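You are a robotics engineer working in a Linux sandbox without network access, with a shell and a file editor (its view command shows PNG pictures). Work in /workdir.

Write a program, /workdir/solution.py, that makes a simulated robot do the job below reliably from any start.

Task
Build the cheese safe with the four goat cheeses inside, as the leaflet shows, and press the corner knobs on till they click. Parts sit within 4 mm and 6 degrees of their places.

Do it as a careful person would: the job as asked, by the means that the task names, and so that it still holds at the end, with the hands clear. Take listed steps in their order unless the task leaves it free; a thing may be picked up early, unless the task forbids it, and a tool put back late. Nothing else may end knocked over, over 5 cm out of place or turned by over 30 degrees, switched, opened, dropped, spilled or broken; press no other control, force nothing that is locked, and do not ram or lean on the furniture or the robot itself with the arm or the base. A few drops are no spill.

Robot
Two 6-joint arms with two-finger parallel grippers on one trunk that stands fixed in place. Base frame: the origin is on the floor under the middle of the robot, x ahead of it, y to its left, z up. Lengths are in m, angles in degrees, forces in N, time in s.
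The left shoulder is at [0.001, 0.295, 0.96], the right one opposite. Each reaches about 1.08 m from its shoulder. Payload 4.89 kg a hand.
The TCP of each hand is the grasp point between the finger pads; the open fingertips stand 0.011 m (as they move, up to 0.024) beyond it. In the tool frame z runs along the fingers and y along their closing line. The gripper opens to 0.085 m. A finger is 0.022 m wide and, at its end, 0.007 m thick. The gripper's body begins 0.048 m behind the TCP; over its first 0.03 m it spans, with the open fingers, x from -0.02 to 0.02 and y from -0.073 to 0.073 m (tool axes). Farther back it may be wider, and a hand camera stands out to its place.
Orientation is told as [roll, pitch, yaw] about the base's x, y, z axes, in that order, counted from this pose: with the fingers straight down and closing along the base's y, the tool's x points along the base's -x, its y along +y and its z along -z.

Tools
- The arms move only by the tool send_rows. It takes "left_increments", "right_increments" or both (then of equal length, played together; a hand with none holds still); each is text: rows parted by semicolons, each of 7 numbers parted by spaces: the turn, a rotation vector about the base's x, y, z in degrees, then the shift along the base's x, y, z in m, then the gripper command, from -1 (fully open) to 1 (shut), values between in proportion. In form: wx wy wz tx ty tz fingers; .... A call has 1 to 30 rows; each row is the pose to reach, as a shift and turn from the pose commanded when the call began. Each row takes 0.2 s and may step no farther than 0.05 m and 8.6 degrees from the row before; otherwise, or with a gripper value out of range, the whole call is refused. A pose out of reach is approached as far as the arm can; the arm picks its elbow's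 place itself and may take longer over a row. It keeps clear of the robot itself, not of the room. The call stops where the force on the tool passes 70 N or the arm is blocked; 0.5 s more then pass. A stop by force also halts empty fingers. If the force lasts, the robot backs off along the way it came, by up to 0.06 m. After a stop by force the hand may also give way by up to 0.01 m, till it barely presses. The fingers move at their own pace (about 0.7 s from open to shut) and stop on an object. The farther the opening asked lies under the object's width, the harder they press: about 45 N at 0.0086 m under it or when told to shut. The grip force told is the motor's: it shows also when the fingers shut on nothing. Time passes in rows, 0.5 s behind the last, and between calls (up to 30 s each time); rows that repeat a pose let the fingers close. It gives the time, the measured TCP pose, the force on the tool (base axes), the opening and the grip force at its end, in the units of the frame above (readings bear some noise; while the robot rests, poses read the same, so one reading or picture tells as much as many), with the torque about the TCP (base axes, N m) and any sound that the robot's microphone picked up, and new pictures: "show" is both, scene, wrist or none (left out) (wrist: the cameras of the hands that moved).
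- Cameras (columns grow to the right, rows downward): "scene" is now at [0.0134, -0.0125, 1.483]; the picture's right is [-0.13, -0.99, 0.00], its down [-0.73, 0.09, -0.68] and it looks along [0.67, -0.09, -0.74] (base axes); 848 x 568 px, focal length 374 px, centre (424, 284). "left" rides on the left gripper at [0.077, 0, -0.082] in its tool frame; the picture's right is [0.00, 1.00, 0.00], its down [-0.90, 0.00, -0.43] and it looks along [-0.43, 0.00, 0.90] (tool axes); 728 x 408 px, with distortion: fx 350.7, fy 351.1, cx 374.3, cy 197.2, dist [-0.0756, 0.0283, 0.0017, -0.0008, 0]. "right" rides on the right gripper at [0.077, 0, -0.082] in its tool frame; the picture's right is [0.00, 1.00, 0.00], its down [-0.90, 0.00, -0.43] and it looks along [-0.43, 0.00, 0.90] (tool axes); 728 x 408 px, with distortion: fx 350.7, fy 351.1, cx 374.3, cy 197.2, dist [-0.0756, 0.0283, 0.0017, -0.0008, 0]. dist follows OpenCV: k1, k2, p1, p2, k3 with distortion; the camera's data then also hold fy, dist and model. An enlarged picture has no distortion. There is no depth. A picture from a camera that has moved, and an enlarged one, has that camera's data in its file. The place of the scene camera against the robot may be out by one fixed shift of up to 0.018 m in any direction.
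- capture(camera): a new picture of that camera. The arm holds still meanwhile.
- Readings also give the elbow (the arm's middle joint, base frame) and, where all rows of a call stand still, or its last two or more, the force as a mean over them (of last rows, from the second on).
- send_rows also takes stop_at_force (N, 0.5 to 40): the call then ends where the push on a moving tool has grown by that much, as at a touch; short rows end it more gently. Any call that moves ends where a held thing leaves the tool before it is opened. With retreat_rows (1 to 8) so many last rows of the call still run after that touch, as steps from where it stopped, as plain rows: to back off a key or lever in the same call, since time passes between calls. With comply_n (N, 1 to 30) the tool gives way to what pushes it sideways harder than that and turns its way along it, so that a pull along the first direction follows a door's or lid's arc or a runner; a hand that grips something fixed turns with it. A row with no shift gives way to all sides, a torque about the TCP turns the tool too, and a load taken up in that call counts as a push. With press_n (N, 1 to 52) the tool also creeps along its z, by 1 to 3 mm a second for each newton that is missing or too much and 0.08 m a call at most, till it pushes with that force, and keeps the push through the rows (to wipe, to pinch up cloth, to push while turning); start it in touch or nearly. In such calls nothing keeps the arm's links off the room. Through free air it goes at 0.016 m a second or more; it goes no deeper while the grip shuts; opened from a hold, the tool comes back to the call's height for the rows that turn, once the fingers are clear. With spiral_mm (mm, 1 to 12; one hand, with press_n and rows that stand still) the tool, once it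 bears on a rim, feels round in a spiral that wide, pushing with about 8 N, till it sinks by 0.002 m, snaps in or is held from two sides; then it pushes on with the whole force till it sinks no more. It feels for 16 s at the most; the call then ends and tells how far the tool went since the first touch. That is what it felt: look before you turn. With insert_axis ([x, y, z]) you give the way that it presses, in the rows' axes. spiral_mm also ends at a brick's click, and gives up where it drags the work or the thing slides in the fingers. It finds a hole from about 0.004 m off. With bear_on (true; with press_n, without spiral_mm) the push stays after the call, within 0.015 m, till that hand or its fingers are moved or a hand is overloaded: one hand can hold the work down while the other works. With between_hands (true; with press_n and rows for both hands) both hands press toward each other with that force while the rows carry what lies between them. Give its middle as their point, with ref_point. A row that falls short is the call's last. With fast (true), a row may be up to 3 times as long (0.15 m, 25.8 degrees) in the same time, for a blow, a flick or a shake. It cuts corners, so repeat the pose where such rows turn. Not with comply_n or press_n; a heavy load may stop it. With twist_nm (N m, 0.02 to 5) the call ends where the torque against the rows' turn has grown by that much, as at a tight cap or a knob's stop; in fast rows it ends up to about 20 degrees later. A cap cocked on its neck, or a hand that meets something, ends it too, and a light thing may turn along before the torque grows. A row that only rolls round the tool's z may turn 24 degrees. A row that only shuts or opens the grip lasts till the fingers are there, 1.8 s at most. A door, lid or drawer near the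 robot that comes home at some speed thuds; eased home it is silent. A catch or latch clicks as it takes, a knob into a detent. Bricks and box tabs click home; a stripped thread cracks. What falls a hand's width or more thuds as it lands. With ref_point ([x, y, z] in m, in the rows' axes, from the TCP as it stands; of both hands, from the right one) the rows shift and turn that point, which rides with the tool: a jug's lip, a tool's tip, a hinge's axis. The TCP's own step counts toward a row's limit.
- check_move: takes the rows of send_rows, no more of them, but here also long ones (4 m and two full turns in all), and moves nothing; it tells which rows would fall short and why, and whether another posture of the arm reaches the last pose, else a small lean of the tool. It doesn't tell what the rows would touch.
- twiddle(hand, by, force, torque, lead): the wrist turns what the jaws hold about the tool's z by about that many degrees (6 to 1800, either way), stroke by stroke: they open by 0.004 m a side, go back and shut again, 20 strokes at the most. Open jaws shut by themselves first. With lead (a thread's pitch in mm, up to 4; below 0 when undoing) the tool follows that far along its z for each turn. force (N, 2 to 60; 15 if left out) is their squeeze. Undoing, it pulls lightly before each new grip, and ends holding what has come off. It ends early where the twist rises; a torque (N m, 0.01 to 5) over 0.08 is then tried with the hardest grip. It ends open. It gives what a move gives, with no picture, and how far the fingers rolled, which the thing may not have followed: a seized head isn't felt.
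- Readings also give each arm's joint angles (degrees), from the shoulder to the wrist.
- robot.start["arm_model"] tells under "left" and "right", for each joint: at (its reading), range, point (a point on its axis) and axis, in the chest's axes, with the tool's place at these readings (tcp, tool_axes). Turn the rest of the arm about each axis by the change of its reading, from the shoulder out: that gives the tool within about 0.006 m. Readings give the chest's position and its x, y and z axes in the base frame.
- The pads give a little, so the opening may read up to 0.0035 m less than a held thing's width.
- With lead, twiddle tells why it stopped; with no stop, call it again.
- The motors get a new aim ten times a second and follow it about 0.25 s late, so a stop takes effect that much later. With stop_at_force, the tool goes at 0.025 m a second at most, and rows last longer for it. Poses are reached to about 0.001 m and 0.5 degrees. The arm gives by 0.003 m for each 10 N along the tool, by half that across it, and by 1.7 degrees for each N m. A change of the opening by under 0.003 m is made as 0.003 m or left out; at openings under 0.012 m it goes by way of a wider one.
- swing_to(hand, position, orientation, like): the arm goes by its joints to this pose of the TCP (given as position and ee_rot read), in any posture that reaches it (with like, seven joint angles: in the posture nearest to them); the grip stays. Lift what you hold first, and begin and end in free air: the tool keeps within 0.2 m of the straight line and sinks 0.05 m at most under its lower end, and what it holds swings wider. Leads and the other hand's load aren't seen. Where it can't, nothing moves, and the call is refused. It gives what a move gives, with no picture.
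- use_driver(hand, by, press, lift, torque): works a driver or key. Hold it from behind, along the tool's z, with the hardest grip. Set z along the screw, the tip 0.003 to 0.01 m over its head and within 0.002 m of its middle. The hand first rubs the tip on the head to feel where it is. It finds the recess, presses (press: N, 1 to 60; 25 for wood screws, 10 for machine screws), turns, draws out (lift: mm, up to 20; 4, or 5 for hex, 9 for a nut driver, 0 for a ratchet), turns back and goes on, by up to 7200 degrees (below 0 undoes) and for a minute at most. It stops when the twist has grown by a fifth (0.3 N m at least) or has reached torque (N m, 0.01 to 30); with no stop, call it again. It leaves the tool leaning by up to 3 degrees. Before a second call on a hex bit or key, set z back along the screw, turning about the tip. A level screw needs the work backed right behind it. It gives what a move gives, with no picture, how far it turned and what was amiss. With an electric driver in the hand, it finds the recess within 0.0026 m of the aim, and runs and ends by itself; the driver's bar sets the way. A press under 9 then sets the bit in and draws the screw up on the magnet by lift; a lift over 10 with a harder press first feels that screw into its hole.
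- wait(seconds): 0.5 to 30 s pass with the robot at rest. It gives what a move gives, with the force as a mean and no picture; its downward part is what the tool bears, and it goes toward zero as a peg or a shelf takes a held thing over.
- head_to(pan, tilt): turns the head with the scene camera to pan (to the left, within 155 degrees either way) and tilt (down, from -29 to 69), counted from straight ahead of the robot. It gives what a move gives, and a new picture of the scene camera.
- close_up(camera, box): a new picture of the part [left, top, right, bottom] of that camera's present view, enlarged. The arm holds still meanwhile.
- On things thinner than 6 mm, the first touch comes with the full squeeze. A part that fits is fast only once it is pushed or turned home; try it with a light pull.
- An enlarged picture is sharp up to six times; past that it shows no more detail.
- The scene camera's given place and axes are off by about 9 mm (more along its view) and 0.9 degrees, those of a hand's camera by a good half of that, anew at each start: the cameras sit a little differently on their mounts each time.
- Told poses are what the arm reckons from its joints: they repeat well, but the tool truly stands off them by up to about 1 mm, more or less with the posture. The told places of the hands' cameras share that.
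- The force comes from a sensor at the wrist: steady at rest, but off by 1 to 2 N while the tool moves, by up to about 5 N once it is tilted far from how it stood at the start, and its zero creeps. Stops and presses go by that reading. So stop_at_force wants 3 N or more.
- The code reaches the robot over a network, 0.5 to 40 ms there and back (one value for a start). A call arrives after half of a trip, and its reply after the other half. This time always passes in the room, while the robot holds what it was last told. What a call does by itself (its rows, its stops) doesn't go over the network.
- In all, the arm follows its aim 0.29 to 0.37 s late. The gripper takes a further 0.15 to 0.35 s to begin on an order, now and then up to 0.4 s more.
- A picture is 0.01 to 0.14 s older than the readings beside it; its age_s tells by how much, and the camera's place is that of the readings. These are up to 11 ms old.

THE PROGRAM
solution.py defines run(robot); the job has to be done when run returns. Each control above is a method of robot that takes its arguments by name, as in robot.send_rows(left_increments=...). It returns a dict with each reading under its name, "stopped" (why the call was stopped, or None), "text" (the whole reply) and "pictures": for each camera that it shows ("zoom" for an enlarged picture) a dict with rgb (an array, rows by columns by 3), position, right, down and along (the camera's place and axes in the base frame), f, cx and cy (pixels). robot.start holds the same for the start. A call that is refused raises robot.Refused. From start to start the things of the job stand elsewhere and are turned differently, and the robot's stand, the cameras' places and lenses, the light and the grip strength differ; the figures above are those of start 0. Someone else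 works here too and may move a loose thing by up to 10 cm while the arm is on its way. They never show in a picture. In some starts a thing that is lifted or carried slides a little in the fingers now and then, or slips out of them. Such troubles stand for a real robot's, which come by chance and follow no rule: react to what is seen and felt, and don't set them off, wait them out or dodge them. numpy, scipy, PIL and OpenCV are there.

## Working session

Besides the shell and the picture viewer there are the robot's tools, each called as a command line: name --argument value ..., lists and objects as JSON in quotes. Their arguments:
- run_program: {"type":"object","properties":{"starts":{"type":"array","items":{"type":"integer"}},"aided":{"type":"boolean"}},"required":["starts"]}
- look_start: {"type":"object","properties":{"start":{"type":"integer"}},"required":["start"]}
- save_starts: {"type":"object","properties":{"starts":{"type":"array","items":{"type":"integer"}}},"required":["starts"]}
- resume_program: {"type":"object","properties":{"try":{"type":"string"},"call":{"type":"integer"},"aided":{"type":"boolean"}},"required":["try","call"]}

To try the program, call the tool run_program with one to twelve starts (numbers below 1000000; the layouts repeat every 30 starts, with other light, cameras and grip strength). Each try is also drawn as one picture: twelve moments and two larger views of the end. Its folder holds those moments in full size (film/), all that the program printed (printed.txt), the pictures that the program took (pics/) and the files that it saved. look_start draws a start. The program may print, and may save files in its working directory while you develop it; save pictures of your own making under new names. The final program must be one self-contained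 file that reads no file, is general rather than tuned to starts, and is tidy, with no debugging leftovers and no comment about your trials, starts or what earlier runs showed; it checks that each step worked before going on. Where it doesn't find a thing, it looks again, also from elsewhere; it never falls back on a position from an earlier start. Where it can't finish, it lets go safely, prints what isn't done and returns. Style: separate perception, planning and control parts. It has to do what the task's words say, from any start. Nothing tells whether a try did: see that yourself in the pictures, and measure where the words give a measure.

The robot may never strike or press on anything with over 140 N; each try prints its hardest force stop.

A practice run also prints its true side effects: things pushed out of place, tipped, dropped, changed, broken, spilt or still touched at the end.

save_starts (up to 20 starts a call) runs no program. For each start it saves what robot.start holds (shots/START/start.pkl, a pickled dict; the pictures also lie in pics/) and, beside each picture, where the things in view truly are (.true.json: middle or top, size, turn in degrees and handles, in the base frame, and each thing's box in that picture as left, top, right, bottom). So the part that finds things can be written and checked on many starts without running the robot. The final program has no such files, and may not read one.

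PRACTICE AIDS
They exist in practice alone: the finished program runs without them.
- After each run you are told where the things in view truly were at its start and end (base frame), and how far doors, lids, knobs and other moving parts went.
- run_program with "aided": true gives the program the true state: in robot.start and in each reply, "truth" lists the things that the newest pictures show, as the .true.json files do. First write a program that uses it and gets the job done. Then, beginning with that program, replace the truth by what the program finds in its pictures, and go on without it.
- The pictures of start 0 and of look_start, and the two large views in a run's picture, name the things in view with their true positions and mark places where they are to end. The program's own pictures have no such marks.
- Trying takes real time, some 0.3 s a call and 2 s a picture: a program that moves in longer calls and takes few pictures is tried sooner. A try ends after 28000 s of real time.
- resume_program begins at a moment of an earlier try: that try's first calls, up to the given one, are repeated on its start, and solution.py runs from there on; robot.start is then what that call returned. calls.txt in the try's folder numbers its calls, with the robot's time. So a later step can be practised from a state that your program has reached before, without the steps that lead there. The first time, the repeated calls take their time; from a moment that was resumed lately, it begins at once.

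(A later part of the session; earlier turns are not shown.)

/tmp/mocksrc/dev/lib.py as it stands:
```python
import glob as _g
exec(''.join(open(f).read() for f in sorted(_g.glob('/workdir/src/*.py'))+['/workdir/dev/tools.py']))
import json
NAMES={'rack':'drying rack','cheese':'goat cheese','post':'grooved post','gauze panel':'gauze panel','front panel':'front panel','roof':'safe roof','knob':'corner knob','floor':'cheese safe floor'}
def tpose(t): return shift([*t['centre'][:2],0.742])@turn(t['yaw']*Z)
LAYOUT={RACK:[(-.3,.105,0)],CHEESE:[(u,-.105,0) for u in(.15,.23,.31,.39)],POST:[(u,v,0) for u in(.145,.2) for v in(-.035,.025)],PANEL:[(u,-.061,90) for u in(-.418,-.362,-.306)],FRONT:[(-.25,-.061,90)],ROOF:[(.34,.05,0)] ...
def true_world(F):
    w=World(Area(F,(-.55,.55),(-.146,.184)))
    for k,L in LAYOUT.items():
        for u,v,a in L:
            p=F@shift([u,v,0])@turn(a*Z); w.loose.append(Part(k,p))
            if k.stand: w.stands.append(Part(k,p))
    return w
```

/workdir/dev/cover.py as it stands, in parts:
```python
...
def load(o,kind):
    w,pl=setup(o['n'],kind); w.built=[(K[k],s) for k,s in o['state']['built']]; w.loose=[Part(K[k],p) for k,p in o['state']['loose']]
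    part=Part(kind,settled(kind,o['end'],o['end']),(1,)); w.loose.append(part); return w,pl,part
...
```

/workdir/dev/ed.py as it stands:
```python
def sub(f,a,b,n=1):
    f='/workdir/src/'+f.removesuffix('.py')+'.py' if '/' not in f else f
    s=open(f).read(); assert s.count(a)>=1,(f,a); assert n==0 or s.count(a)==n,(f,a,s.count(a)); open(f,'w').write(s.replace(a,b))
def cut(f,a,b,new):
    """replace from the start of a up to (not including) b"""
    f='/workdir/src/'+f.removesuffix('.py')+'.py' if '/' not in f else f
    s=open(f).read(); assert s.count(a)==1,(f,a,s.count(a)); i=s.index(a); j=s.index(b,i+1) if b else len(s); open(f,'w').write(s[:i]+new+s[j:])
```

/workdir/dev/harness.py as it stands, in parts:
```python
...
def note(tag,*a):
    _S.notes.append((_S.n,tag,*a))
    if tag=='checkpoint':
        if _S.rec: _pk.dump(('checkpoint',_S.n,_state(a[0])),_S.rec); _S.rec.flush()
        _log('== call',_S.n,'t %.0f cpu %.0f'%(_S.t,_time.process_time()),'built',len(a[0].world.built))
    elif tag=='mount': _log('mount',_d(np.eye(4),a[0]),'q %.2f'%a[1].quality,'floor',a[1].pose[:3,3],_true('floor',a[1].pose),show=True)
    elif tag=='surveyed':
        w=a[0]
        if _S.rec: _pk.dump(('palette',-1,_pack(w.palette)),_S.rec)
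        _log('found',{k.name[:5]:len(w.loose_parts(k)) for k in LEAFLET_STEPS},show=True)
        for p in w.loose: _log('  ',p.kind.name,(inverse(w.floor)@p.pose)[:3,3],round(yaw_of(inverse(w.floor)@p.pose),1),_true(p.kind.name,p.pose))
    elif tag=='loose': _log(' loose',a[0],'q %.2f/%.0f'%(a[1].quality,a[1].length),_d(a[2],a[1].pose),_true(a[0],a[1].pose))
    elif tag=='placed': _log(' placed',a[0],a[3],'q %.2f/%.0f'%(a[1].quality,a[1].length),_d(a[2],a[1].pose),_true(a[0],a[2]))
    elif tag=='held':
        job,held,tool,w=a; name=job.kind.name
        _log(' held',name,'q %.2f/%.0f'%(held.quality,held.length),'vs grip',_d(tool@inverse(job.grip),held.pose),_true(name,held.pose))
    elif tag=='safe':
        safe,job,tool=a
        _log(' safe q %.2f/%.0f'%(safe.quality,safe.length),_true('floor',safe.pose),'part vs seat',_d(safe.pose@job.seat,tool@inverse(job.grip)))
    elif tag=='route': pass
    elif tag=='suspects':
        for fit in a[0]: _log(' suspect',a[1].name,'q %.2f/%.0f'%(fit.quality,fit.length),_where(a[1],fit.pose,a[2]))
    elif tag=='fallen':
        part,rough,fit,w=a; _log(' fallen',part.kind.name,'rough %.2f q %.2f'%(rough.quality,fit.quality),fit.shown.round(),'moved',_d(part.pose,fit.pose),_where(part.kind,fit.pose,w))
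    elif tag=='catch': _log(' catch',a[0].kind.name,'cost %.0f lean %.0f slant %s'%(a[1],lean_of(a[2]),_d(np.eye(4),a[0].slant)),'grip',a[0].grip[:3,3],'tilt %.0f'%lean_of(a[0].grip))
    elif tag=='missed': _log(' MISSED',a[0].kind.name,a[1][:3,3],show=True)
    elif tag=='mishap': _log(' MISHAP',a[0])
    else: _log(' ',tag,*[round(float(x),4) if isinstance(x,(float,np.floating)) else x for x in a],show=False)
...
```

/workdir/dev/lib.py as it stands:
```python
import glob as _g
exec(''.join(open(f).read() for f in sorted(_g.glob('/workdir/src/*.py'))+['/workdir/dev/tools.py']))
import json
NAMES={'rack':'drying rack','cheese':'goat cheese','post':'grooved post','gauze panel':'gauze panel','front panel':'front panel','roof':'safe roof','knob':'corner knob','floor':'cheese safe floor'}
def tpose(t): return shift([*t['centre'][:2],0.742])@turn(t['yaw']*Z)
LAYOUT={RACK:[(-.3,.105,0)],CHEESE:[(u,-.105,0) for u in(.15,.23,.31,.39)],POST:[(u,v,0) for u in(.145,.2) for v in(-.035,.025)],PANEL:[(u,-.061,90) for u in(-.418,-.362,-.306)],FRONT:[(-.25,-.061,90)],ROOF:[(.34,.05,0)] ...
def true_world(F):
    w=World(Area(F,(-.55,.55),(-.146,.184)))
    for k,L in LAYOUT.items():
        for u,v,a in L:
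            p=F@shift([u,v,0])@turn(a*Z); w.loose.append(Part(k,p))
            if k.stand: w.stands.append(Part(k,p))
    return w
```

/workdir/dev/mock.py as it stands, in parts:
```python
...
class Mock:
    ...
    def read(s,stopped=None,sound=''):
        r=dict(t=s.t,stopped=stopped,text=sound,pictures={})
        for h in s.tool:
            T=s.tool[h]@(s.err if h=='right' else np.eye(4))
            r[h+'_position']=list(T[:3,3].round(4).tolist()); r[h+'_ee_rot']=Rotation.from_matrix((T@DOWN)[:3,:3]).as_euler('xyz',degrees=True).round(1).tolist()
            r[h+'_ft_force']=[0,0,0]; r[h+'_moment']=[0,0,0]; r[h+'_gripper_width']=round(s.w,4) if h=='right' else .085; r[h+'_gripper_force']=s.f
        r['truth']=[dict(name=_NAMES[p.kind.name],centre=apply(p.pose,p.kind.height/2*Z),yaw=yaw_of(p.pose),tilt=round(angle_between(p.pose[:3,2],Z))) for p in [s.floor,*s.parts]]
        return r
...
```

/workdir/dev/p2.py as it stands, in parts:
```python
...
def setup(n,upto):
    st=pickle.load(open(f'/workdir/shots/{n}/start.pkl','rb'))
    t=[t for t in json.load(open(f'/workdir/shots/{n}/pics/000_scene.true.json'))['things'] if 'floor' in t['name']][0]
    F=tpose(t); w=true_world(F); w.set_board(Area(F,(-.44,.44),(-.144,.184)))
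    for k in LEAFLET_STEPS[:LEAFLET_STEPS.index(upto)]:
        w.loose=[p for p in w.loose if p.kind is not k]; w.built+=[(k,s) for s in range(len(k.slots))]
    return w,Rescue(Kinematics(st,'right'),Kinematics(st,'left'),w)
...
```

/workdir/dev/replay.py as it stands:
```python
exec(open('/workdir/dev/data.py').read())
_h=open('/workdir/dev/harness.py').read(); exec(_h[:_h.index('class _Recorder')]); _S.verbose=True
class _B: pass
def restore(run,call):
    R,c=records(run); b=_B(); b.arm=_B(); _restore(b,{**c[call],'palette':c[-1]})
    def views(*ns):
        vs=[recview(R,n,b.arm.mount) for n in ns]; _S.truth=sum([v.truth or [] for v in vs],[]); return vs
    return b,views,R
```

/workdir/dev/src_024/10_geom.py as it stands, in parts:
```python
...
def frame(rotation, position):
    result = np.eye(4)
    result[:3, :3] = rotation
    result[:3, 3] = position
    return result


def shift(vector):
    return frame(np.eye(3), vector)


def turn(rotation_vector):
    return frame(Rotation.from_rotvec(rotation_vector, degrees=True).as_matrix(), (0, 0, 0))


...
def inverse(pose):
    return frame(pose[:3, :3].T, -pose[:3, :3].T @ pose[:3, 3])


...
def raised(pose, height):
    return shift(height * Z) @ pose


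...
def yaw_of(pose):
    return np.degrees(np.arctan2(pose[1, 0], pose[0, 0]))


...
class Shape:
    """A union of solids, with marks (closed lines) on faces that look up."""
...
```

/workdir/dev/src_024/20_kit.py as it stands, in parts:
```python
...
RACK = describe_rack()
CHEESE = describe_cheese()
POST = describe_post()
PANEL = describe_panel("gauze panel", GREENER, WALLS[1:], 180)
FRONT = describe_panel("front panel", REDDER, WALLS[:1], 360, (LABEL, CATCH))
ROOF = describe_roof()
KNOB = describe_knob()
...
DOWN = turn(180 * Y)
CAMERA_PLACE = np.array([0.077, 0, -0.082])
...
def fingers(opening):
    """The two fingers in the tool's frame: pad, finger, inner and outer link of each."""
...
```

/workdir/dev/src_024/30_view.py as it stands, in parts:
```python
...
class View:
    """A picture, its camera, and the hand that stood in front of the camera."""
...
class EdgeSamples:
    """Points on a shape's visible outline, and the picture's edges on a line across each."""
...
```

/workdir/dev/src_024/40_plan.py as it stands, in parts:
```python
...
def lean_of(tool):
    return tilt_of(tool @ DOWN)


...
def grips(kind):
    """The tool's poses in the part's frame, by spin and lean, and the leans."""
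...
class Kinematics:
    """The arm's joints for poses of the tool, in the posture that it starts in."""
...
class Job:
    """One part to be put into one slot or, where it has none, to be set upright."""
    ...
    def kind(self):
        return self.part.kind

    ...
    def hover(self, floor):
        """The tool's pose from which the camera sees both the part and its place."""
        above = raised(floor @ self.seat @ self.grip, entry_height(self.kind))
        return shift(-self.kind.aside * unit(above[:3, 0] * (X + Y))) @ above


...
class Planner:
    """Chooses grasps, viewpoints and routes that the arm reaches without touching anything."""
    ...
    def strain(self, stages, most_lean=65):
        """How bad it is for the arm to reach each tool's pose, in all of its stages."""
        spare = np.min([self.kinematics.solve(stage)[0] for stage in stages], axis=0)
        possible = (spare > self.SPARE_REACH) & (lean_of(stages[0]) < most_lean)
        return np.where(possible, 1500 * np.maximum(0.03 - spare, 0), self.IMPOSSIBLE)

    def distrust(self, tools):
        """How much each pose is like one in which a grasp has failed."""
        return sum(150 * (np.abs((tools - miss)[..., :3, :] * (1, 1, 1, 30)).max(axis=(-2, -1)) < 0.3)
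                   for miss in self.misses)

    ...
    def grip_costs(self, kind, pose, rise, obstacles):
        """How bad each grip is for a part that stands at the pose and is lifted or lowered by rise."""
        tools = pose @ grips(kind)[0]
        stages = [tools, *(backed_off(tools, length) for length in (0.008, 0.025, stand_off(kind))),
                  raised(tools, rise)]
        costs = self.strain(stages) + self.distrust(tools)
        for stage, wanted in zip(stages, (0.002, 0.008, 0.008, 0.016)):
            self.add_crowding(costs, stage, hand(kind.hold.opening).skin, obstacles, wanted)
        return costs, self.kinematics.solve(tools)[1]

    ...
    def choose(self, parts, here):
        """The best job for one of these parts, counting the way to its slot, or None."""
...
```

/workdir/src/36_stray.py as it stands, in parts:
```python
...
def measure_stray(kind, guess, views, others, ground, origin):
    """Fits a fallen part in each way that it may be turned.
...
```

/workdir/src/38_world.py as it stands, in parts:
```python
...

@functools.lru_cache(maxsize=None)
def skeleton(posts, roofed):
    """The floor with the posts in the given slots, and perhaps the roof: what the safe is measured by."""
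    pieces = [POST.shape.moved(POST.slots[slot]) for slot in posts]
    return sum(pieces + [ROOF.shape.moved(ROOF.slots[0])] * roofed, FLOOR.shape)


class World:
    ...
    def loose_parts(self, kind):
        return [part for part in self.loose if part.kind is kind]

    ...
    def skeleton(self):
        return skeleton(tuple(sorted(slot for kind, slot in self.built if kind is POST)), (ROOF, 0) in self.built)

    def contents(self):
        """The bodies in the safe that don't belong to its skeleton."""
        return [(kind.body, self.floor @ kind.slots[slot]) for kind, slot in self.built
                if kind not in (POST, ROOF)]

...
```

```bash
cd /workdir; cat > /tmp/t2.py <<'EOF'
exec(open('/workdir/dev/replay.py').read())
b,views,R=restore('024_start360',186); w=b.world
for ns in ((194,196),(194,196,198),(211,213),(211,213,215),(231,233),(231,233,235)):
    vs=views(*ns); 
    t=[t for t in vs[0].truth if 'post' in t['name']]
    t=max(t,key=lambda t:t['centre'][2]+t['tilt'])
    print(ns,t)
    if ns[0]==194: 
        continue
    T=tpose(t)
    for a in (0,90,180,270):
        g=T@turn(a*Z)
        f=measure_stray(POST,g,vs,[],w.ground,g)
        print('   start',a,'->',round(yaw_of(inverse(T)@f.pose)),round(f.quality,2))
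EOF
export OMP_NUM_THREADS=1 OPENBLAS_NUM_THREADS=1; python /tmp/t2.py; grep -n "def tpose" -A6 dev/lib.py
```

```text
(194, 196) {'name': 'grooved post', 'centre': [0.809, -0.183, 0.799], 'size': [0.02, 0.02, 0.157], 'yaw': 97.0, 'tilt': 116, 'foot_top_z': [0.752, 0.847]}
(194, 196, 198) {'name': 'grooved post', 'centre': [0.809, -0.183, 0.799], 'size': [0.02, 0.02, 0.157], 'yaw': 97.0, 'tilt': 116, 'foot_top_z': [0.752, 0.847]}
(211, 213) {'name': 'grooved post', 'centre': [0.629, -0.039, 1.032], 'size': [0.02, 0.02, 0.157], 'yaw': -105.0, 'tilt': 1, 'foot_top_z': [0.954, 1.111]}
  post facings [-113, -142, -174, -123] [89, 179, 91, 3]
   start 0 -> -1 0.31
  post facings [-138, -94, -145, -175] [91, 3, 89, 179]
   start 90 -> 89 0.36
  post facings [-102, -134, -159, -123] [91, 3, 89, 179]
   start 180 -> 89 0.34
  post facings [-107, -142, -168, -125] [179, 91, 3, 89]
   start 270 -> 89 0.33
(211, 213, 215) {'name': 'grooved post', 'centre': [0.629, -0.039, 1.032], 'size': [0.02, 0.02, 0.157], 'yaw': -105.0, 'tilt': 1, 'foot_top_z': [0.954, 1.111]}
  post facings [-114, -171, -214, -188] [90, 179, 91, 4]
   start 0 -> 89 0.38
  post facings [-154, -202, -284, -213] [3, 90, 179, 91]
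   start 90 -> 89 0.33
  post facings [-141, -207, -242, -186] [179, 177, 176, 178]
   start 180 -> 179 0.36
  post facings [-158, -211, -191, -149] [92, 4, 89, 179]
   start 270 -> 88 0.33
(231, 233) {'name': 'grooved post', 'centre': [0.629, -0.04, 1.033], 'size': [0.02, 0.02, 0.157], 'yaw': 135.0, 'tilt': 0, 'foot_top_z': [0.954, 1.111]}
  post facings [-212, -209, -192, -208] [2, 90, 180, 90]
   start 0 -> 0 0.14
  post facings [-161, -146, -172, -178] [2, 91, 179, 89]
   start 90 -> 91 0.31
  post facings [-204, -190, -202, -225] [90, 3, 90, 180]
   start 180 -> -180 0.09
  post facings [-199, -183, -196, -224] [180, 90, 3, 90]
   start 270 -> -90 0.11
(231, 233, 235) {'name': 'grooved post', 'centre': [0.629, -0.04, 1.033], 'size': [0.02, 0.02, 0.157], 'yaw': 135.0, 'tilt': 0, 'foot_top_z': [0.954, 1.111]}
  post facings [-269, -242, -263, -293] [91, 179, 89, 2]
   start 0 -> -179 0.2
  post facings [-256, -241, -252, -298] [3, 89, 179, 91]
   start 90 -> 89 0.18
  post facings [-243, -250, -295, -270] [3, 90, 180, 90]
   start 180 -> -180 0.14
  post facings [-281, -346, -357, -262] [1, 91, 179, 89]
   start 270 -> -89 0.15
5:def tpose(t): return shift([*t['centre'][:2],0.742])@turn(t['yaw']*Z)
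6-LAYOUT={RACK:[(-.3,.105,0)],CHEESE:[(u,-.105,0) for u in(.15,.23,.31,.39)],POST:[(u,v,0) for u in(.145,.2) for v in(-.035,.025)],PANEL:[(u,-.061,90) for u in(-.418,-.362,-.306)],FRONT:[(-.25,-.061,90)],ROOF:[(.34,.05,0)],KNOB:[(u,v,0) for u in(-.14,-.195) for v in(-.107,-.047)]}
7-def true_world(F):
8-    w=World(Area(F,(-.55,.55),(-.146,.184)))
9-    for k,L in LAYOUT.items():
10-        for u,v,a in L:
11-            p=F@shift([u,v,0])@turn(a*Z); w.loose.append(Part(k,p))
```

```bash
cd /workdir; sed -i 's/    T=tpose(t)/    T=shift(t["centre"])@turn(t["yaw"]*Z)@shift(-POST.shape.centre)/' /tmp/t2.py; export OMP_NUM_THREADS=1 OPENBLAS_NUM_THREADS=1; python /tmp/t2.py
```

```text
(194, 196) {'name': 'grooved post', 'centre': [0.809, -0.183, 0.799], 'size': [0.02, 0.02, 0.157], 'yaw': 97.0, 'tilt': 116, 'foot_top_z': [0.752, 0.847]}
(194, 196, 198) {'name': 'grooved post', 'centre': [0.809, -0.183, 0.799], 'size': [0.02, 0.02, 0.157], 'yaw': 97.0, 'tilt': 116, 'foot_top_z': [0.752, 0.847]}
(211, 213) {'name': 'grooved post', 'centre': [0.629, -0.039, 1.032], 'size': [0.02, 0.02, 0.157], 'yaw': -105.0, 'tilt': 1, 'foot_top_z': [0.954, 1.111]}
  post facings [250, 90, 44, 112] [1, 90, 179, 90]
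   start 0 -> 0 0.8
  post facings [248, 88, 35, 115] [90, 1, 89, 180]
   start 90 -> 0 0.8
  post facings [242, 96, 34, 118] [179, 91, 1, 89]
   start 180 -> -1 0.79
  post facings [248, 94, 40, 121] [90, 180, 91, 1]
   start 270 -> 0 0.8
(211, 213, 215) {'name': 'grooved post', 'centre': [0.629, -0.039, 1.032], 'size': [0.02, 0.02, 0.157], 'yaw': -105.0, 'tilt': 1, 'foot_top_z': [0.954, 1.111]}
  post facings [180, 48, -108, 53] [1, 89, 179, 91]
   start 0 -> -1 0.67
  post facings [165, 43, -112, 53] [91, 1, 89, 179]
   start 90 -> -1 0.66
  post facings [171, 45, -105, 49] [179, 91, 1, 89]
   start 180 -> -1 0.67
  post facings [186, 45, -119, 29] [89, 179, 91, 1]
   start 270 -> -1 0.68
(231, 233) {'name': 'grooved post', 'centre': [0.629, -0.04, 1.033], 'size': [0.02, 0.02, 0.157], 'yaw': 135.0, 'tilt': 0, 'foot_top_z': [0.954, 1.111]}
  post facings [324, 348, 180, 135] [90, 0, 90, 180]
   start 0 -> 0 0.82
  post facings [321, 342, 189, 138] [180, 90, 0, 90]
   start 90 -> 0 0.82
  post facings [330, 350, 189, 147] [90, 180, 90, 0]
   start 180 -> 0 0.82
  post facings [321, 347, 186, 141] [0, 90, 180, 90]
   start 270 -> 0 0.82
(231, 233, 235) {'name': 'grooved post', 'centre': [0.629, -0.04, 1.033], 'size': [0.02, 0.02, 0.157], 'yaw': 135.0, 'tilt': 0, 'foot_top_z': [0.954, 1.111]}
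  post facings [537, 298, 223, 411] [0, 90, 180, 90]
   start 0 -> 0 0.84
  post facings [537, 302, 214, 414] [90, 0, 90, 180]
   start 90 -> 0 0.84
  post facings [546, 304, 214, 417] [180, 90, 0, 90]
   start 180 -> 0 0.85
  post facings [534, 307, 221, 414] [90, 180, 90, 0]
   start 270 -> 0 0.84
```

```bash
cd /workdir; cat dev/lib.py; sed -n 1,40p dev/chain.py; grep -h "safe q" runs/01[0-9]_*/log.txt runs/02*/log.txt | wc -l; grep -h -B1 "safe q" runs/01[38]_*/log.txt runs/02*/log.txt | grep -A1 "held roof" | grep "safe q" | cut -c1-120
```

```text
import glob as _g
exec(''.join(open(f).read() for f in sorted(_g.glob('/workdir/src/*.py'))+['/workdir/dev/tools.py']))
import json
NAMES={'rack':'drying rack','cheese':'goat cheese','post':'grooved post','gauze panel':'gauze panel','front panel':'front panel','roof':'safe roof','knob':'corner knob','floor':'cheese safe floor'}
def tpose(t): return shift([*t['centre'][:2],0.742])@turn(t['yaw']*Z)
LAYOUT={RACK:[(-.3,.105,0)],CHEESE:[(u,-.105,0) for u in(.15,.23,.31,.39)],POST:[(u,v,0) for u in(.145,.2) for v in(-.035,.025)],PANEL:[(u,-.061,90) for u in(-.418,-.362,-.306)],FRONT:[(-.25,-.061,90)],ROOF:[(.34,.05,0)],KNOB:[(u,v,0) for u in(-.14,-.195) for v in(-.107,-.047)]}
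def true_world(F):
    w=World(Area(F,(-.55,.55),(-.146,.184)))
    for k,L in LAYOUT.items():
        for u,v,a in L:
            p=F@shift([u,v,0])@turn(a*Z); w.loose.append(Part(k,p))
            if k.stand: w.stands.append(Part(k,p))
    return w
"""Offline: the whole chain of a hand-over for simulated falls."""
src=open('/workdir/dev/cover.py').read(); exec(src[:src.index("if __name__=='__main__':\n  kind")])
kind={k.name[:4]:k for k in LEAFLET_STEPS}[sys.argv[1]]; O=pickle.load(open(f'/tmp/falls_{sys.argv[1]}_{sys.argv[2]}.pkl','rb')); C=collections.Counter(); PARKED=shift((.35,.55,1.2))@DOWN
lo,hi=(int(a) for a in sys.argv[3:5])
for i,o in list(enumerate(O))[lo:hi]:
    w,pl,part=load(o,kind); uv=apply(inverse(w.floor),part.middle); t=time.time(); NOTES.clear()
    if uv[2]<-.05: C['OFF']+=1; continue
    how,job=plan(w,pl,part)
    if job is None and later(w,part): how,job=plan(w,pl,part)
    if how=='drag': part.pose=job[1]; job=pl.catch(part,job[1])
    if job is None or job.slot is not None: C[how]+=1; print(i,how,flush=True); continue
    T=job.approach()[2]; lifted=raised(T,pl.lift(part,T@inverse(job.grip))); s=[]; bad=None
    mp,take=pl.meeting(job); m=[n for n in NOTES if n[0]=='meeting'][-1]
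    r=pl.carry_route(job,lifted,mp@job.grip); bad=bad or (r is None and 'carry')
    right=pl.kinematics.bodies(mp@job.grip,kind.hold.width)+[(kind.body,mp)]
    r2=pl.helper.route(PARKED,backed_off(mp@take,TAKING_WAY),hand(wide_opening(kind)).skin,pl.obstacles(extra=right)); bad=bad or (r2 is None and 'left')
    part.pose=mp; w.helper=pl.helper.kinematics.bodies(mp@take,kind.hold.width)
    away=backed_off(mp@job.grip,stand_off(kind)); g=pl.clearance(np.array([mp@job.grip,away]),hand(job.opening).skin,Obstacles(w.helper))
    vp=pl.viewpoint(apply(w.board.pose,.03*X),yaw_of(w.board.pose)+30,10,pl.obstacles(),.3); r3=vp is not None and pl.route(away,vp,hand(.085).skin,pl.obstacles()); bad=bad or (not r3 and 'leave')
    offer=Job(part,take); sh=vp is not None and pl.showing(offer,mp@take,pl.kinematics.bodies(vp,.085)); bad=bad or (not sh and 'show')
    if sh:
        H=sh.rows[-1]; part.pose=H@inverse(take); w.helper=pl.helper.kinematics.bodies(H,kind.hold.width)
        vs=[pl.viewpoint(part.middle,yaw_of(w.floor)+h,15,pl.obstacles(),.1+1.2*kind.shape.radius) for h in(10,110)]; bad=bad or (any(v is None for v in vs) and 'view')
        j=pl.choose([part],vp); h2='usual'
        if j is None: j=pl.catch(part,part.pose); h2='catch'
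        bad=bad or (j is None and 'retake')
        if j is not None:
            T=j.approach()[2]; r4=pl.route(vs[1] if vs[1] is not None else vp,j.approach()[0],hand(.085).skin,pl.obstacles()); bad=bad or (r4 is None and 'come')
            w.helper=[]; r5=pl.helper.route(backed_off(H,TAKING_WAY),PARKED,hand(wide_opening(kind)).skin,pl.obstacles(extra=pl.kinematics.bodies(T,kind.hold.width)+[(kind.body,part.pose)])); bad=bad or (r5 is None and 'park')
            s=[h2,r4 and len(r4.rows),r5 and len(r5.rows)]
    C[bad or 'ok']+=1
    print(i,how,bad or 'ok','cost %.0f room %.3f leans %.0f %.0f'%m[1:5],'gaps',g.round(3),'rows',r and len(r.rows),r2 and len(r2.rows),r3 and len(r3.rows),sh and len(sh.rows),*s,'t %.0f'%(time.time()-t),flush=True)
print(dict(C))
746
 safe q 0.97/432 err(-1.1 -0.3 -0.1; yaw 0.1 tilt 0) part vs seat (-49.0 -85.9 33.4 mm; -0.1 0.1 -0.0)
 safe q 0.84/455 err(-0.3 -0.1 -0.2; yaw -0.0 tilt 0) part vs seat (-51.0 -87.9 30.3 mm; 0.3 -0.4 1.4)
 safe q 0.91/360 err(-1.5 -0.0 0.5; yaw 0.5 tilt 0) part vs seat (-42.8 -90.0 32.6 mm; 0.1 -0.2 -0.0)
 safe q 0.90/427 err(-0.5 1.3 1.1; yaw -0.3 tilt 0) part vs seat (-41.4 -90.6 32.9 mm; 0.1 -0.0 0.4)
 safe q 0.90/407 err(0.0 -0.7 0.4; yaw 0.1 tilt 0) part vs seat (-49.4 -86.1 32.6 mm; -0.0 -0.1 0.3)
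 safe q 0.88/459 err(0.9 -1.2 -1.3; yaw 0.7 tilt 0) part vs seat (-50.5 -85.7 32.4 mm; 0.3 -0.2 0.1)
 safe q 1.00/429 err(-0.2 0.3 0.9; yaw 0.1 tilt 0) part vs seat (-50.5 -86.4 32.8 mm; 0.0 -0.1 0.4)
 safe q 0.81/329 err(0.5 0.8 0.8; yaw 0.1 tilt 0) part vs seat (-42.0 -91.1 32.8 mm; 0.2 -0.1 -0.2)
 safe q 0.86/420 err(-0.6 -1.6 0.1; yaw 0.1 tilt 0) part vs seat (-50.2 -86.6 33.4 mm; -0.1 0.2 -0.0)
 safe q 0.95/417 err(1.6 -0.8 -1.0; yaw -0.3 tilt 0) part vs seat (-49.7 -86.2 31.8 mm; -0.1 0.0 0.2)
 safe q 0.97/385 err(-0.3 -0.4 -0.2; yaw -0.3 tilt 0) part vs seat (-49.9 -85.7 32.6 mm; -0.0 0.1 0.2)
 safe q 0.97/350 err(0.3 -1.0 -0.2; yaw -0.5 tilt 0) part vs seat (-49.7 -86.2 33.0 mm; -0.0 0.0 0.1)
 safe q 0.75/70 err(0.0 0.4 1.3; yaw 0.0 tilt 0) part vs seat (-100.5 0.5 32.5 mm; 0.1 0.1 0.1)
 safe q 0.64/311 err(-0.0 -0.4 0.3; yaw 0.3 tilt 0) part vs seat (-90.6 -44.1 33.2 mm; -0.0 0.2 -0.4)
 safe q 0.88/419 err(-1.1 -1.2 -0.2; yaw -0.2 tilt 0) part vs seat (-49.9 -87.2 32.3 mm; 0.0 0.1 0.1)
 safe q 0.95/734 err(-0.5 0.3 0.7; yaw -0.4 tilt 0) part vs seat (-63.4 -76.6 32.1 mm; -0.2 -0.0 -0.4)
 safe q 0.65/174 err(0.2 0.6 -0.1; yaw 0.2 tilt 0) part vs seat (9.4 -99.3 32.7 mm; -0.2 0.2 -0.2)
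 safe q 0.45/96 err(-0.4 0.5 0.7; yaw -0.2 tilt 0) part vs seat (-17.6 98.6 32.5 mm; 0.2 -0.1 -0.2)
 safe q 0.54/114 err(0.0 0.7 0.7; yaw -0.2 tilt 0) part vs seat (-26.6 96.8 32.9 mm; -0.0 0.1 0.1)
```

```bash
cd /workdir; cat > /tmp/t3.py <<'EOF'
exec(open('/workdir/dev/lib.py').read())
import pickle
st=pickle.load(open('/workdir/shots/0/start.pkl','rb'))
T0=frame(Rotation.from_euler('xyz',st['right_ee_rot'],degrees=True).as_matrix(),st['right_position'])@DOWN
cam=inverse(T0)@View(st['pictures']['right']).told; cam[:3,3]=CAMERA_PLACE
def synth(tool,w):
    told=tool@cam
    return View({**st['pictures']['right'],'position':told[:3,3],'right':told[:3,0],'down':told[:3,1],'along':told[:3,2]},np.eye(4),[(fingers(w),tool)])
F=shift((.7,-.2,.742)); w=true_world(F); w.loose=w.loose_parts(ROOF); w.stands=[]
w.built=[(k,s) for k in (RACK,CHEESE,POST,PANEL,FRONT) for s in range(len(k.slots))]
tools,leans=grips(ROOF)
pins=Shape([POST.shape.solids[-1]])
for aside in (0.1,0.12,0.135):
  print('aside',aside); object.__setattr__(ROOF,'aside',aside)
  for j,l in enumerate(leans):
    row=[]
    for i in range(0,10):
        job=Job(w.loose[0],tools[i,j],0,ROOF.slots[0]); H=job.hover(F); v=synth(H,.028)
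        others=[*w.contents(),(ROOF.body,H@inverse(job.grip))]
        e=EdgeSamples(v,w.skeleton(),F,others)
        n=sum(len(EdgeSamples(v,pins,F@s,others).points)>5 for s in POST.slots)
        row.append('%4d/%d'%(e.spacing*len(e.points),n))
    print(l,' '.join(row))
EOF
export OMP_NUM_THREADS=1 OPENBLAS_NUM_THREADS=1; python /tmp/t3.py
```

```text
aside 0.1
-60  298/2  286/2  322/2  309/2  284/2  329/3  388/3  447/3  448/3  374/3
-55  318/2  318/2  353/2  316/2  350/2  383/3  382/3  450/3  503/3  491/3
-50  352/2  375/2  397/2  361/2  382/2  391/3  445/3  401/3  468/3  564/3
-45  399/2  408/2  347/2  309/2  283/2  347/2  399/2  385/2  445/2  372/2
-40  234/2  280/1  233/1  254/1  262/1  317/2  374/2  399/2  394/2  369/2
-35  136/0  147/0  158/0  198/1  259/1  328/2  391/2  378/2  431/2  443/2
-30   86/0   78/0   87/0  124/0  189/1  283/2  399/2  459/2  463/2  490/2
aside 0.12
-60  306/2  365/2  306/2  329/2  351/3  437/3  436/3  450/3  494/3  481/3
-55  386/2  363/2  397/2  396/2  430/3  478/3  483/3  581/3  548/3  548/3
-50  386/2  397/2  383/2  370/2  414/3  490/3  451/3  488/3  599/3  547/3
-45  236/2  282/1  302/1  289/1  319/2  425/2  427/2  469/2  582/2  551/2
-40  134/0  166/0  177/0  219/1  337/2  411/2  470/2  507/2  508/2  576/2
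-35  105/0  105/0  114/0  134/0  234/1  345/2  459/2  578/2  579/2  489/2
-30   69/0   87/0   77/0   78/0  191/1  289/1  379/1  442/2  554/2  557/2
aside 0.135
-60  327/2  327/2  361/2  349/2  406/3  483/3  559/3  571/3  582/3  547/3
-55  408/2  431/2  395/2  464/2  452/3  480/3  547/3  590/3  577/3  542/3
-50  357/2  346/2  356/2  364/1  407/2  440/2  510/2  611/2  569/2  569/2
-45  237/0  226/0  215/1  238/1  356/2  463/2  485/2  597/2  592/2  591/2
-40  138/0  128/0  148/0  179/0  292/1  437/2  565/2  582/2  654/2  644/2
-35   90/0   90/0  100/0  109/0  229/1  333/1  432/1  559/2  601/2  707/2
-30   46/0   46/0   46/0   71/0  183/1  277/1  424/1  526/1  579/2  492/2
```

```bash
cd /workdir; cat > /tmp/e.py <<'EOF'
exec(open('/workdir/dev/ed.py').read())
sub('40_plan','''@functools.lru_cache(maxsize=None)
def ball(radius):''','''def blind_grips(kind):
    """For each grip, whether the part hides the safe: the roof does, unless the hand leans far or faces a corner."""
    spins = np.arange(0, 360, kind.hold.step)
    return np.outer(np.abs(spins % 90 - 45) > 15, grips(kind)[1] > -45) & (kind is ROOF)


@functools.lru_cache(maxsize=None)
def ball(radius):''')
sub('40_plan','costs = self.strain(stages) + self.distrust(tools)\n','costs = self.strain(stages) + self.distrust(tools) + 60 * blind_grips(kind)\n')
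EOF
python /tmp/e.py; cat > /tmp/t4.py <<'EOF'
src=open('/tmp/t3.py').read(); exec(src[:src.index('F=shift')])
import sys
for n in range(int(sys.argv[1]),30,2):
    st_=pickle.load(open(f'/workdir/shots/{n}/start.pkl','rb'))
    t=[t for t in json.load(open(f'/workdir/shots/{n}/pics/000_scene.true.json'))['things'] if 'floor' in t['name']][0]
    F=tpose(t); w=true_world(F); w.loose=w.loose_parts(ROOF)+w.loose_parts(KNOB)
    w.built=[(k,s) for k in (RACK,CHEESE,POST,PANEL,FRONT) for s in range(len(k.slots))]
    pl=Planner(Kinematics(st_,'right'),w); NOTES.clear()
    job=pl.choose(w.loose_parts(ROOF),raised(F@DOWN,.3))
    if job is None: print(n,'NONE'); continue
    H=job.hover(F); v=synth(H,.028); e=EdgeSamples(v,w.skeleton(),F,[*w.contents(),(ROOF.body,H@inverse(job.grip))])
    print(n,'lean %.0f'%lean_of(H),'px %.0f'%(e.spacing*len(e.points)),[x[3:] for x in NOTES if x[0]=='job'][:3])
EOF
export OMP_NUM_THREADS=1 OPENBLAS_NUM_THREADS=1; python /tmp/t4.py 0 > /tmp/o0 & python /tmp/t4.py 1 > /tmp/o1; wait; sort -n /tmp/o0 /tmp/o1 | sed 's/np\.[a-z0-9]*(\([-0-9]*\)[.0-9]*)/\1/g' | cut -c1-150
```

```text
0 lean 50 px 400 [(0, 240, -50, 263), (90, 230, -45, 289)]
1 lean 40 px 394 [(0, 240, -40, 253), (90, 225, -35, 276)]
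2 lean 45 px 388 [(0, 240, -45, 258), (0, 235, -35, 269)]
3 lean 40 px 394 [(0, 240, -40, 253), (90, 225, -35, 280)]
4 lean 50 px 400 [(0, 240, -50, 268), (90, 230, -45, 294)]
5 lean 40 px 394 [(0, 240, -40, 254), (90, 235, -40, 283)]
6 lean 40 px 394 [(0, 240, -40, 253), (90, 230, -35, 279)]
7 lean 40 px 394 [(0, 240, -40, 253), (0, 235, -30, 267)]
8 lean 40 px 394 [(0, 240, -40, 253), (90, 235, -40, 282)]
9 lean 45 px 388 [(0, 240, -45, 258), (90, 235, -40, 286)]
10 lean 45 px 388 [(0, 240, -45, 261), (90, 230, -45, 288)]
11 lean 35 px 392 [(0, 240, -35, 252), (90, 225, -35, 276)]
12 lean 40 px 394 [(0, 240, -40, 254), (90, 235, -40, 282)]
13 lean 40 px 394 [(0, 240, -40, 257), (90, 235, -40, 283)]
14 lean 40 px 394 [(0, 240, -40, 257), (0, 235, -35, 265)]
15 lean 40 px 394 [(0, 240, -40, 254), (90, 235, -40, 282)]
16 lean 50 px 400 [(0, 240, -50, 263), (0, 235, -40, 270)]
17 lean 45 px 280 [(0, 245, -45, 258), (0, 235, -35, 266)]
18 lean 45 px 388 [(0, 240, -45, 258), (0, 235, -35, 268)]
19 lean 40 px 394 [(0, 240, -40, 253), (90, 235, -40, 282)]
20 lean 35 px 407 [(0, 240, -40, 253), (0, 235, -35, 255)]
21 lean 30 px 418 [(0, 240, -30, 245), (90, 225, -30, 270)]
22 lean 50 px 400 [(0, 240, -50, 263), (90, 230, -45, 289)]
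23 lean 40 px 394 [(0, 240, -40, 253), (90, 225, -35, 281)]
24 lean 40 px 394 [(0, 240, -40, 253), (90, 230, -35, 277)]
25 lean 50 px 400 [(0, 240, -50, 263), (90, 230, -45, 289)]
26 lean 35 px 392 [(0, 240, -35, 248), (90, 230, -30, 271)]
27 lean 40 px 394 [(0, 240, -40, 253), (90, 225, -35, 276)]
28 lean 45 px 280 [(0, 245, -45, 258), (90, 235, -40, 284)]
29 lean 50 px 400 [(0, 240, -50, 263), (90, 230, -45, 288)]
```

```bash
cd /workdir; for r in runs/013* runs/018* runs/02[0124]*; do awk -v r=$r '/held post/{h=$0} /safe q/{s=$0} /gap post/{ if ($NF>0.012 && $3=="(0,") print r, "\n   ",h,"\n   ",s,"\n   ",$0; else if ($3!="(0," || $4!="0)") print "        ",$0}' $r/log.txt; done | cut -c1-170 | head -150; grep -h "gap post (0, 0)" runs/013*/log.txt runs/018*/log.txt runs/02[0124]*/log.txt | wc -l
```

```text
runs/013_start335 
     held post q 0.89/549 vs grip (-0.2 0.3 -0.5 mm; 0.1 0.4 -0.2) err(0.1 -0.1 -0.8; yaw -0.5 tilt 0) 
     safe q 0.70/994 err(0.2 0.1 -1.1; yaw -0.3 tilt 0) part vs seat (-1.2 0.7 30.7 mm; 0.1 0.4 -0.2) 
      gap post (0, 0) 0.0193
runs/013_start337 
     held post q 0.77/550 vs grip (0.8 3.5 -1.2 mm; 0.4 -0.3 0.2) err(0.6 3.0 0.3; yaw -0.2 tilt 0) 
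     safe q 0.75/1036 err(0.1 1.2 0.8; yaw -0.3 tilt 0) part vs seat (1.7 3.1 30.0 mm; 0.4 -0.3 0.1) 
      gap post (0, 0) 0.0183
runs/013_start337 
     held post q 0.81/551 vs grip (-0.2 0.2 -0.4 mm; -0.0 0.1 0.0) err(0.9 3.2 0.2; yaw -0.3 tilt 0) 
     safe q 0.82/1108 err(0.3 0.9 0.9; yaw -0.3 tilt 0) part vs seat (0.3 0.2 30.8 mm; 0.0 0.1 0.0) 
      gap post (0, 0) 0.0177
           gap post (1.5, 0) 0.0177
           gap post (-1.5, 0) -0.0013
runs/013_start338 
     held post q 0.38/738 vs grip (3.0 -0.3 -8.2 mm; -0.1 -0.5 -0.2) err(7.2 3.5 6.0; yaw 0.1 tilt 6) 
     safe q 0.99/681 err(0.3 -0.4 0.3; yaw 0.0 tilt 0) part vs seat (-0.8 -0.1 32.5 mm; -0.1 0.3 0.3) 
      gap post (0, 0) 0.0194
runs/013_start338 
     held post q 0.66/714 vs grip (-3.9 -0.3 0.6 mm; -0.3 0.5 -0.2) err(1.8 -0.1 -1.6; yaw -0.1 tilt 5) 
     safe q 0.90/836 err(0.3 -0.3 0.1; yaw 0.1 tilt 0) part vs seat (-3.0 0.4 31.7 mm; 0.1 0.6 -0.2) 
      gap post (0, 0) 0.0169
           gap post (1.5, 0) 0.0168
           gap post (-1.5, 0) 0.0171
runs/013_start338 
     held post q 0.66/714 vs grip (-3.9 -0.3 0.6 mm; -0.3 0.5 -0.2) err(1.8 -0.1 -1.6; yaw -0.1 tilt 5) 
     safe q 0.90/836 err(0.3 -0.3 0.1; yaw 0.1 tilt 0) part vs seat (-3.0 0.4 31.7 mm; 0.1 0.6 -0.2) 
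      gap post (0, 1.5) 0.0171
runs/013_start338 
     held post q 0.66/714 vs grip (-3.9 -0.3 0.6 mm; -0.3 0.5 -0.2) err(1.8 -0.1 -1.6; yaw -0.1 tilt 5) 
     safe q 0.90/836 err(0.3 -0.3 0.1; yaw 0.1 tilt 0) part vs seat (-3.0 0.4 31.7 mm; 0.1 0.6 -0.2) 
      gap post (0, -1.5) 0.0168
runs/020_start350 
     held post q 0.83/538 vs grip (0.2 0.2 -0.3 mm; -0.0 -0.0 0.1) err(0.1 1.9 -0.9; yaw -0.3 tilt 0) 
     safe q 0.78/1167 err(0.3 -0.2 -0.0; yaw -0.4 tilt 0) part vs seat (-0.5 0.3 30.8 mm; 0.0 0.1 0.1) 
      gap post (0, 0) 0.0184
runs/020_start350 
     held post q 0.82/537 vs grip (0.0 0.4 -0.1 mm; 0.1 -0.0 0.1) err(-0.4 2.5 -0.6; yaw -0.3 tilt 0) 
     safe q 0.73/989 err(0.2 -0.1 0.1; yaw -0.5 tilt 0) part vs seat (-0.3 0.2 30.9 mm; 0.2 0.1 0.2) 
      gap post (0, 0) 0.018
           gap post (1.5, 0) 0.018
           gap post (-1.5, 0) -0.0009
runs/021_start352 
     held post q 0.88/584 vs grip (-0.1 3.5 -1.1 mm; 0.3 0.2 -0.0) err(0.1 3.4 -0.5; yaw 0.1 tilt 1) 
     safe q 0.80/1021 err(0.3 -0.9 0.1; yaw 0.0 tilt 0) part vs seat (0.4 2.7 29.8 mm; 0.4 0.4 0.1) 
      gap post (0, 0) 0.0186
runs/021_start352 
     held post q 0.83/583 vs grip (0.4 0.2 -0.0 mm; 0.0 -0.1 0.1) err(0.8 3.9 0.3; yaw 0.2 tilt 0) 
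     safe q 0.82/982 err(0.0 -0.3 0.3; yaw 0.1 tilt 0) part vs seat (-0.1 -0.1 30.5 mm; 0.1 -0.1 0.1) 
      gap post (0, 0) 0.0184
           gap post (1.5, 0) 0.0184
           gap post (-1.5, 0) 0.0183
runs/021_start352 
     held post q 0.83/583 vs grip (0.4 0.2 -0.0 mm; 0.0 -0.1 0.1) err(0.8 3.9 0.3; yaw 0.2 tilt 0) 
     safe q 0.82/982 err(0.0 -0.3 0.3; yaw 0.1 tilt 0) part vs seat (-0.1 -0.1 30.5 mm; 0.1 -0.1 0.1) 
      gap post (0, 1.5) 0.0183
runs/021_start352 
     held post q 0.83/583 vs grip (0.4 0.2 -0.0 mm; 0.0 -0.1 0.1) err(0.8 3.9 0.3; yaw 0.2 tilt 0) 
     safe q 0.82/982 err(0.0 -0.3 0.3; yaw 0.1 tilt 0) part vs seat (-0.1 -0.1 30.5 mm; 0.1 -0.1 0.1) 
      gap post (0, -1.5) 0.0184
runs/021_start352 
     held post q 0.83/591 vs grip (-0.5 0.8 -0.2 mm; 0.2 0.1 0.1) err(0.2 3.5 -0.4; yaw 0.2 tilt 0) 
     safe q 0.81/987 err(-0.1 -0.7 0.2; yaw 0.0 tilt 0) part vs seat (-0.0 0.0 30.8 mm; 0.2 0.1 0.2) 
      gap post (0, 0) 0.0183
           gap post (1.7, 1.7) 0.0182
           gap post (-1.7, -1.7) 0.018
           gap post (1.7, -1.7) 0.0179
           gap post (-1.7, 1.7) -0.0008
runs/021_start354 
     held post q 0.89/627 vs grip (0.7 1.4 -0.1 mm; 0.1 -0.3 0.2) err(0.6 2.9 0.6; yaw 0.3 tilt 1) 
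     safe q 0.81/1540 err(0.1 0.5 0.2; yaw 0.1 tilt 0) part vs seat (1.5 1.4 29.9 mm; 0.2 -0.7 0.1) 
      gap post (0, 0) 0.0192
runs/021_start354 
     held post q 0.88/612 vs grip (0.1 0.4 -0.2 mm; 0.1 -0.0 0.1) err(0.5 2.7 0.0; yaw 0.3 tilt 0) 
     safe q 0.82/1720 err(0.3 0.7 0.3; yaw 0.1 tilt 0) part vs seat (0.4 1.6 30.3 mm; 0.4 -0.0 0.2) 
      gap post (0, 0) 0.0189
           gap post (1.5, 0) 0.019
           gap post (-1.5, 0) 0.019
runs/021_start354 
     held post q 0.88/612 vs grip (0.1 0.4 -0.2 mm; 0.1 -0.0 0.1) err(0.5 2.7 0.0; yaw 0.3 tilt 0) 
     safe q 0.82/1720 err(0.3 0.7 0.3; yaw 0.1 tilt 0) part vs seat (0.4 1.6 30.3 mm; 0.4 -0.0 0.2) 
      gap post (0, 1.5) 0.019
runs/021_start354 
     held post q 0.88/612 vs grip (0.1 0.4 -0.2 mm; 0.1 -0.0 0.1) err(0.5 2.7 0.0; yaw 0.3 tilt 0) 
     safe q 0.82/1720 err(0.3 0.7 0.3; yaw 0.1 tilt 0) part vs seat (0.4 1.6 30.3 mm; 0.4 -0.0 0.2) 
      gap post (0, -1.5) 0.0189
runs/021_start354 
     held post q 0.89/607 vs grip (-0.3 0.3 -0.1 mm; 0.1 0.1 -0.0) err(0.3 2.6 -0.1; yaw 0.1 tilt 0) 
     safe q 0.80/1585 err(0.3 0.6 0.1; yaw 0.1 tilt 0) part vs seat (-0.5 0.5 31.3 mm; 0.1 0.1 -0.0) 
      gap post (0, 0) 0.019
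           gap post (1.7, 1.7) 0.019
           gap post (-1.7, -1.7) 0.0189
           gap post (1.7, -1.7) 0.019
           gap post (-1.7, 1.7) 0.0
runs/022_start357 
     held post q 0.81/497 vs grip (-0.8 0.1 -0.3 mm; 0.0 0.5 0.0) err(0.5 -0.5 0.9; yaw -0.1 tilt 0) 
     safe q 0.94/919 err(0.4 1.8 0.3; yaw 0.1 tilt 0) part vs seat (-1.9 0.0 31.3 mm; 0.1 0.7 -0.2) 
      gap post (0, 0) 0.0194
runs/022_start359 
     held post q 0.70/507 vs grip (0.3 2.8 -1.4 mm; 0.2 -0.1 0.1) err(0.5 3.5 -0.3; yaw -0.2 tilt 0) 
     safe q 0.75/1073 err(-0.7 -0.2 0.3; yaw -0.1 tilt 0) part vs seat (0.3 2.5 29.9 mm; 0.3 -0.2 -0.1) 
      gap post (0, 0) 0.0181
runs/022_start359 
     held post q 0.73/506 vs grip (0.2 0.0 -0.3 mm; -0.1 -0.0 0.0) err(0.6 2.9 -0.7; yaw -0.2 tilt 0) 
     safe q 0.78/1243 err(-0.5 -0.2 0.3; yaw -0.2 tilt 0) part vs seat (-0.2 0.2 30.5 mm; 0.0 0.2 -0.0) 
      gap post (0, 0) 0.0178
           gap post (1.5, 0) 0.0179
           gap post (-1.5, 0) 0.0177
runs/022_start359 
     held post q 0.73/506 vs grip (0.2 0.0 -0.3 mm; -0.1 -0.0 0.0) err(0.6 2.9 -0.7; yaw -0.2 tilt 0) 
     safe q 0.78/1243 err(-0.5 -0.2 0.3; yaw -0.2 tilt 0) part vs seat (-0.2 0.2 30.5 mm; 0.0 0.2 -0.0) 
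      gap post (0, 1.5) 0.0179
runs/022_start359 
     held post q 0.73/506 vs grip (0.2 0.0 -0.3 mm; -0.1 -0.0 0.0) err(0.6 2.9 -0.7; yaw -0.2 tilt 0) 
     safe q 0.78/1243 err(-0.5 -0.2 0.3; yaw -0.2 tilt 0) part vs seat (-0.2 0.2 30.5 mm; 0.0 0.2 -0.0) 
      gap post (0, -1.5) 0.0178
runs/022_start359 
     held post q 0.73/505 vs grip (-0.3 0.3 -0.1 mm; 0.0 0.1 0.0) err(0.3 3.2 -1.0; yaw -0.2 tilt 0) 
     safe q 0.75/1058 err(-0.8 -0.4 0.4; yaw -0.1 tilt 0) part vs seat (0.4 0.6 31.2 mm; 0.2 -0.2 -0.1) 
      gap post (0, 0) 0.0175
           gap post (1.7, 1.7) 0.0175
           gap post (-1.7, -1.7) 0.0175
           gap post (1.7, -1.7) 0.0175
           gap post (-1.7, 1.7) -0.0016
runs/022_start359 
     held post q 0.82/572 vs grip (-0.5 -0.3 -0.2 mm; -0.2 0.1 -0.1) err(-0.2 1.3 0.5; yaw -0.7 tilt 1) 
     safe q 0.87/1977 err(0.1 -0.3 0.4; yaw -0.0 tilt 0) part vs seat (-19.6 47.1 46.7 mm; 0.9 -1.0 18.9) 
      gap post (0, 0) 0.0156
           gap post (1.5, 0) 0.0154
           gap post (-1.5, 0) 0.0154
runs/022_start359 
     held post q 0.82/572 vs grip (-0.5 -0.3 -0.2 mm; -0.2 0.1 -0.1) err(-0.2 1.3 0.5; yaw -0.7 tilt 1) 
     safe q 0.87/1977 err(0.1 -0.3 0.4; yaw -0.0 tilt 0) part vs seat (-19.6 47.1 46.7 mm; 0.9 -1.0 18.9) 
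      gap post (0, 1.5) 0.0156
runs/022_start359 
     held post q 0.82/572 vs grip (-0.5 -0.3 -0.2 mm; -0.2 0.1 -0.1) err(-0.2 1.3 0.5; yaw -0.7 tilt 1) 
     safe q 0.87/1977 err(0.1 -0.3 0.4; yaw -0.0 tilt 0) part vs seat (-19.6 47.1 46.7 mm; 0.9 -1.0 18.9) 
      gap post (0, -1.5) 0.0155
runs/024_start363 
     held post q 0.78/596 vs grip (-0.0 -0.3 0.0 mm; -0.1 0.5 0.1) err(0.4 -0.2 1.4; yaw -0.2 tilt 0) 
     safe q 0.91/1049 err(-0.0 1.3 0.7; yaw -0.3 tilt 0) part vs seat (-1.4 -0.2 31.3 mm; -0.2 0.3 0.0) 
      gap post (0, 0) 0.0195
runs/024_start363 
     held post q 0.83/601 vs grip (0.2 -0.0 -0.6 mm; 0.0 0.2 0.0) err(1.0 -0.2 0.3; yaw -0.2 tilt 1) 
     safe q 0.90/1066 err(-0.0 1.8 0.6; yaw -0.3 tilt 0) part vs seat (0.4 0.2 30.3 mm; 0.1 0.1 0.1) 
      gap post (0, 0) 0.0189
           gap post (1.5, 0) 0.0004
119
```

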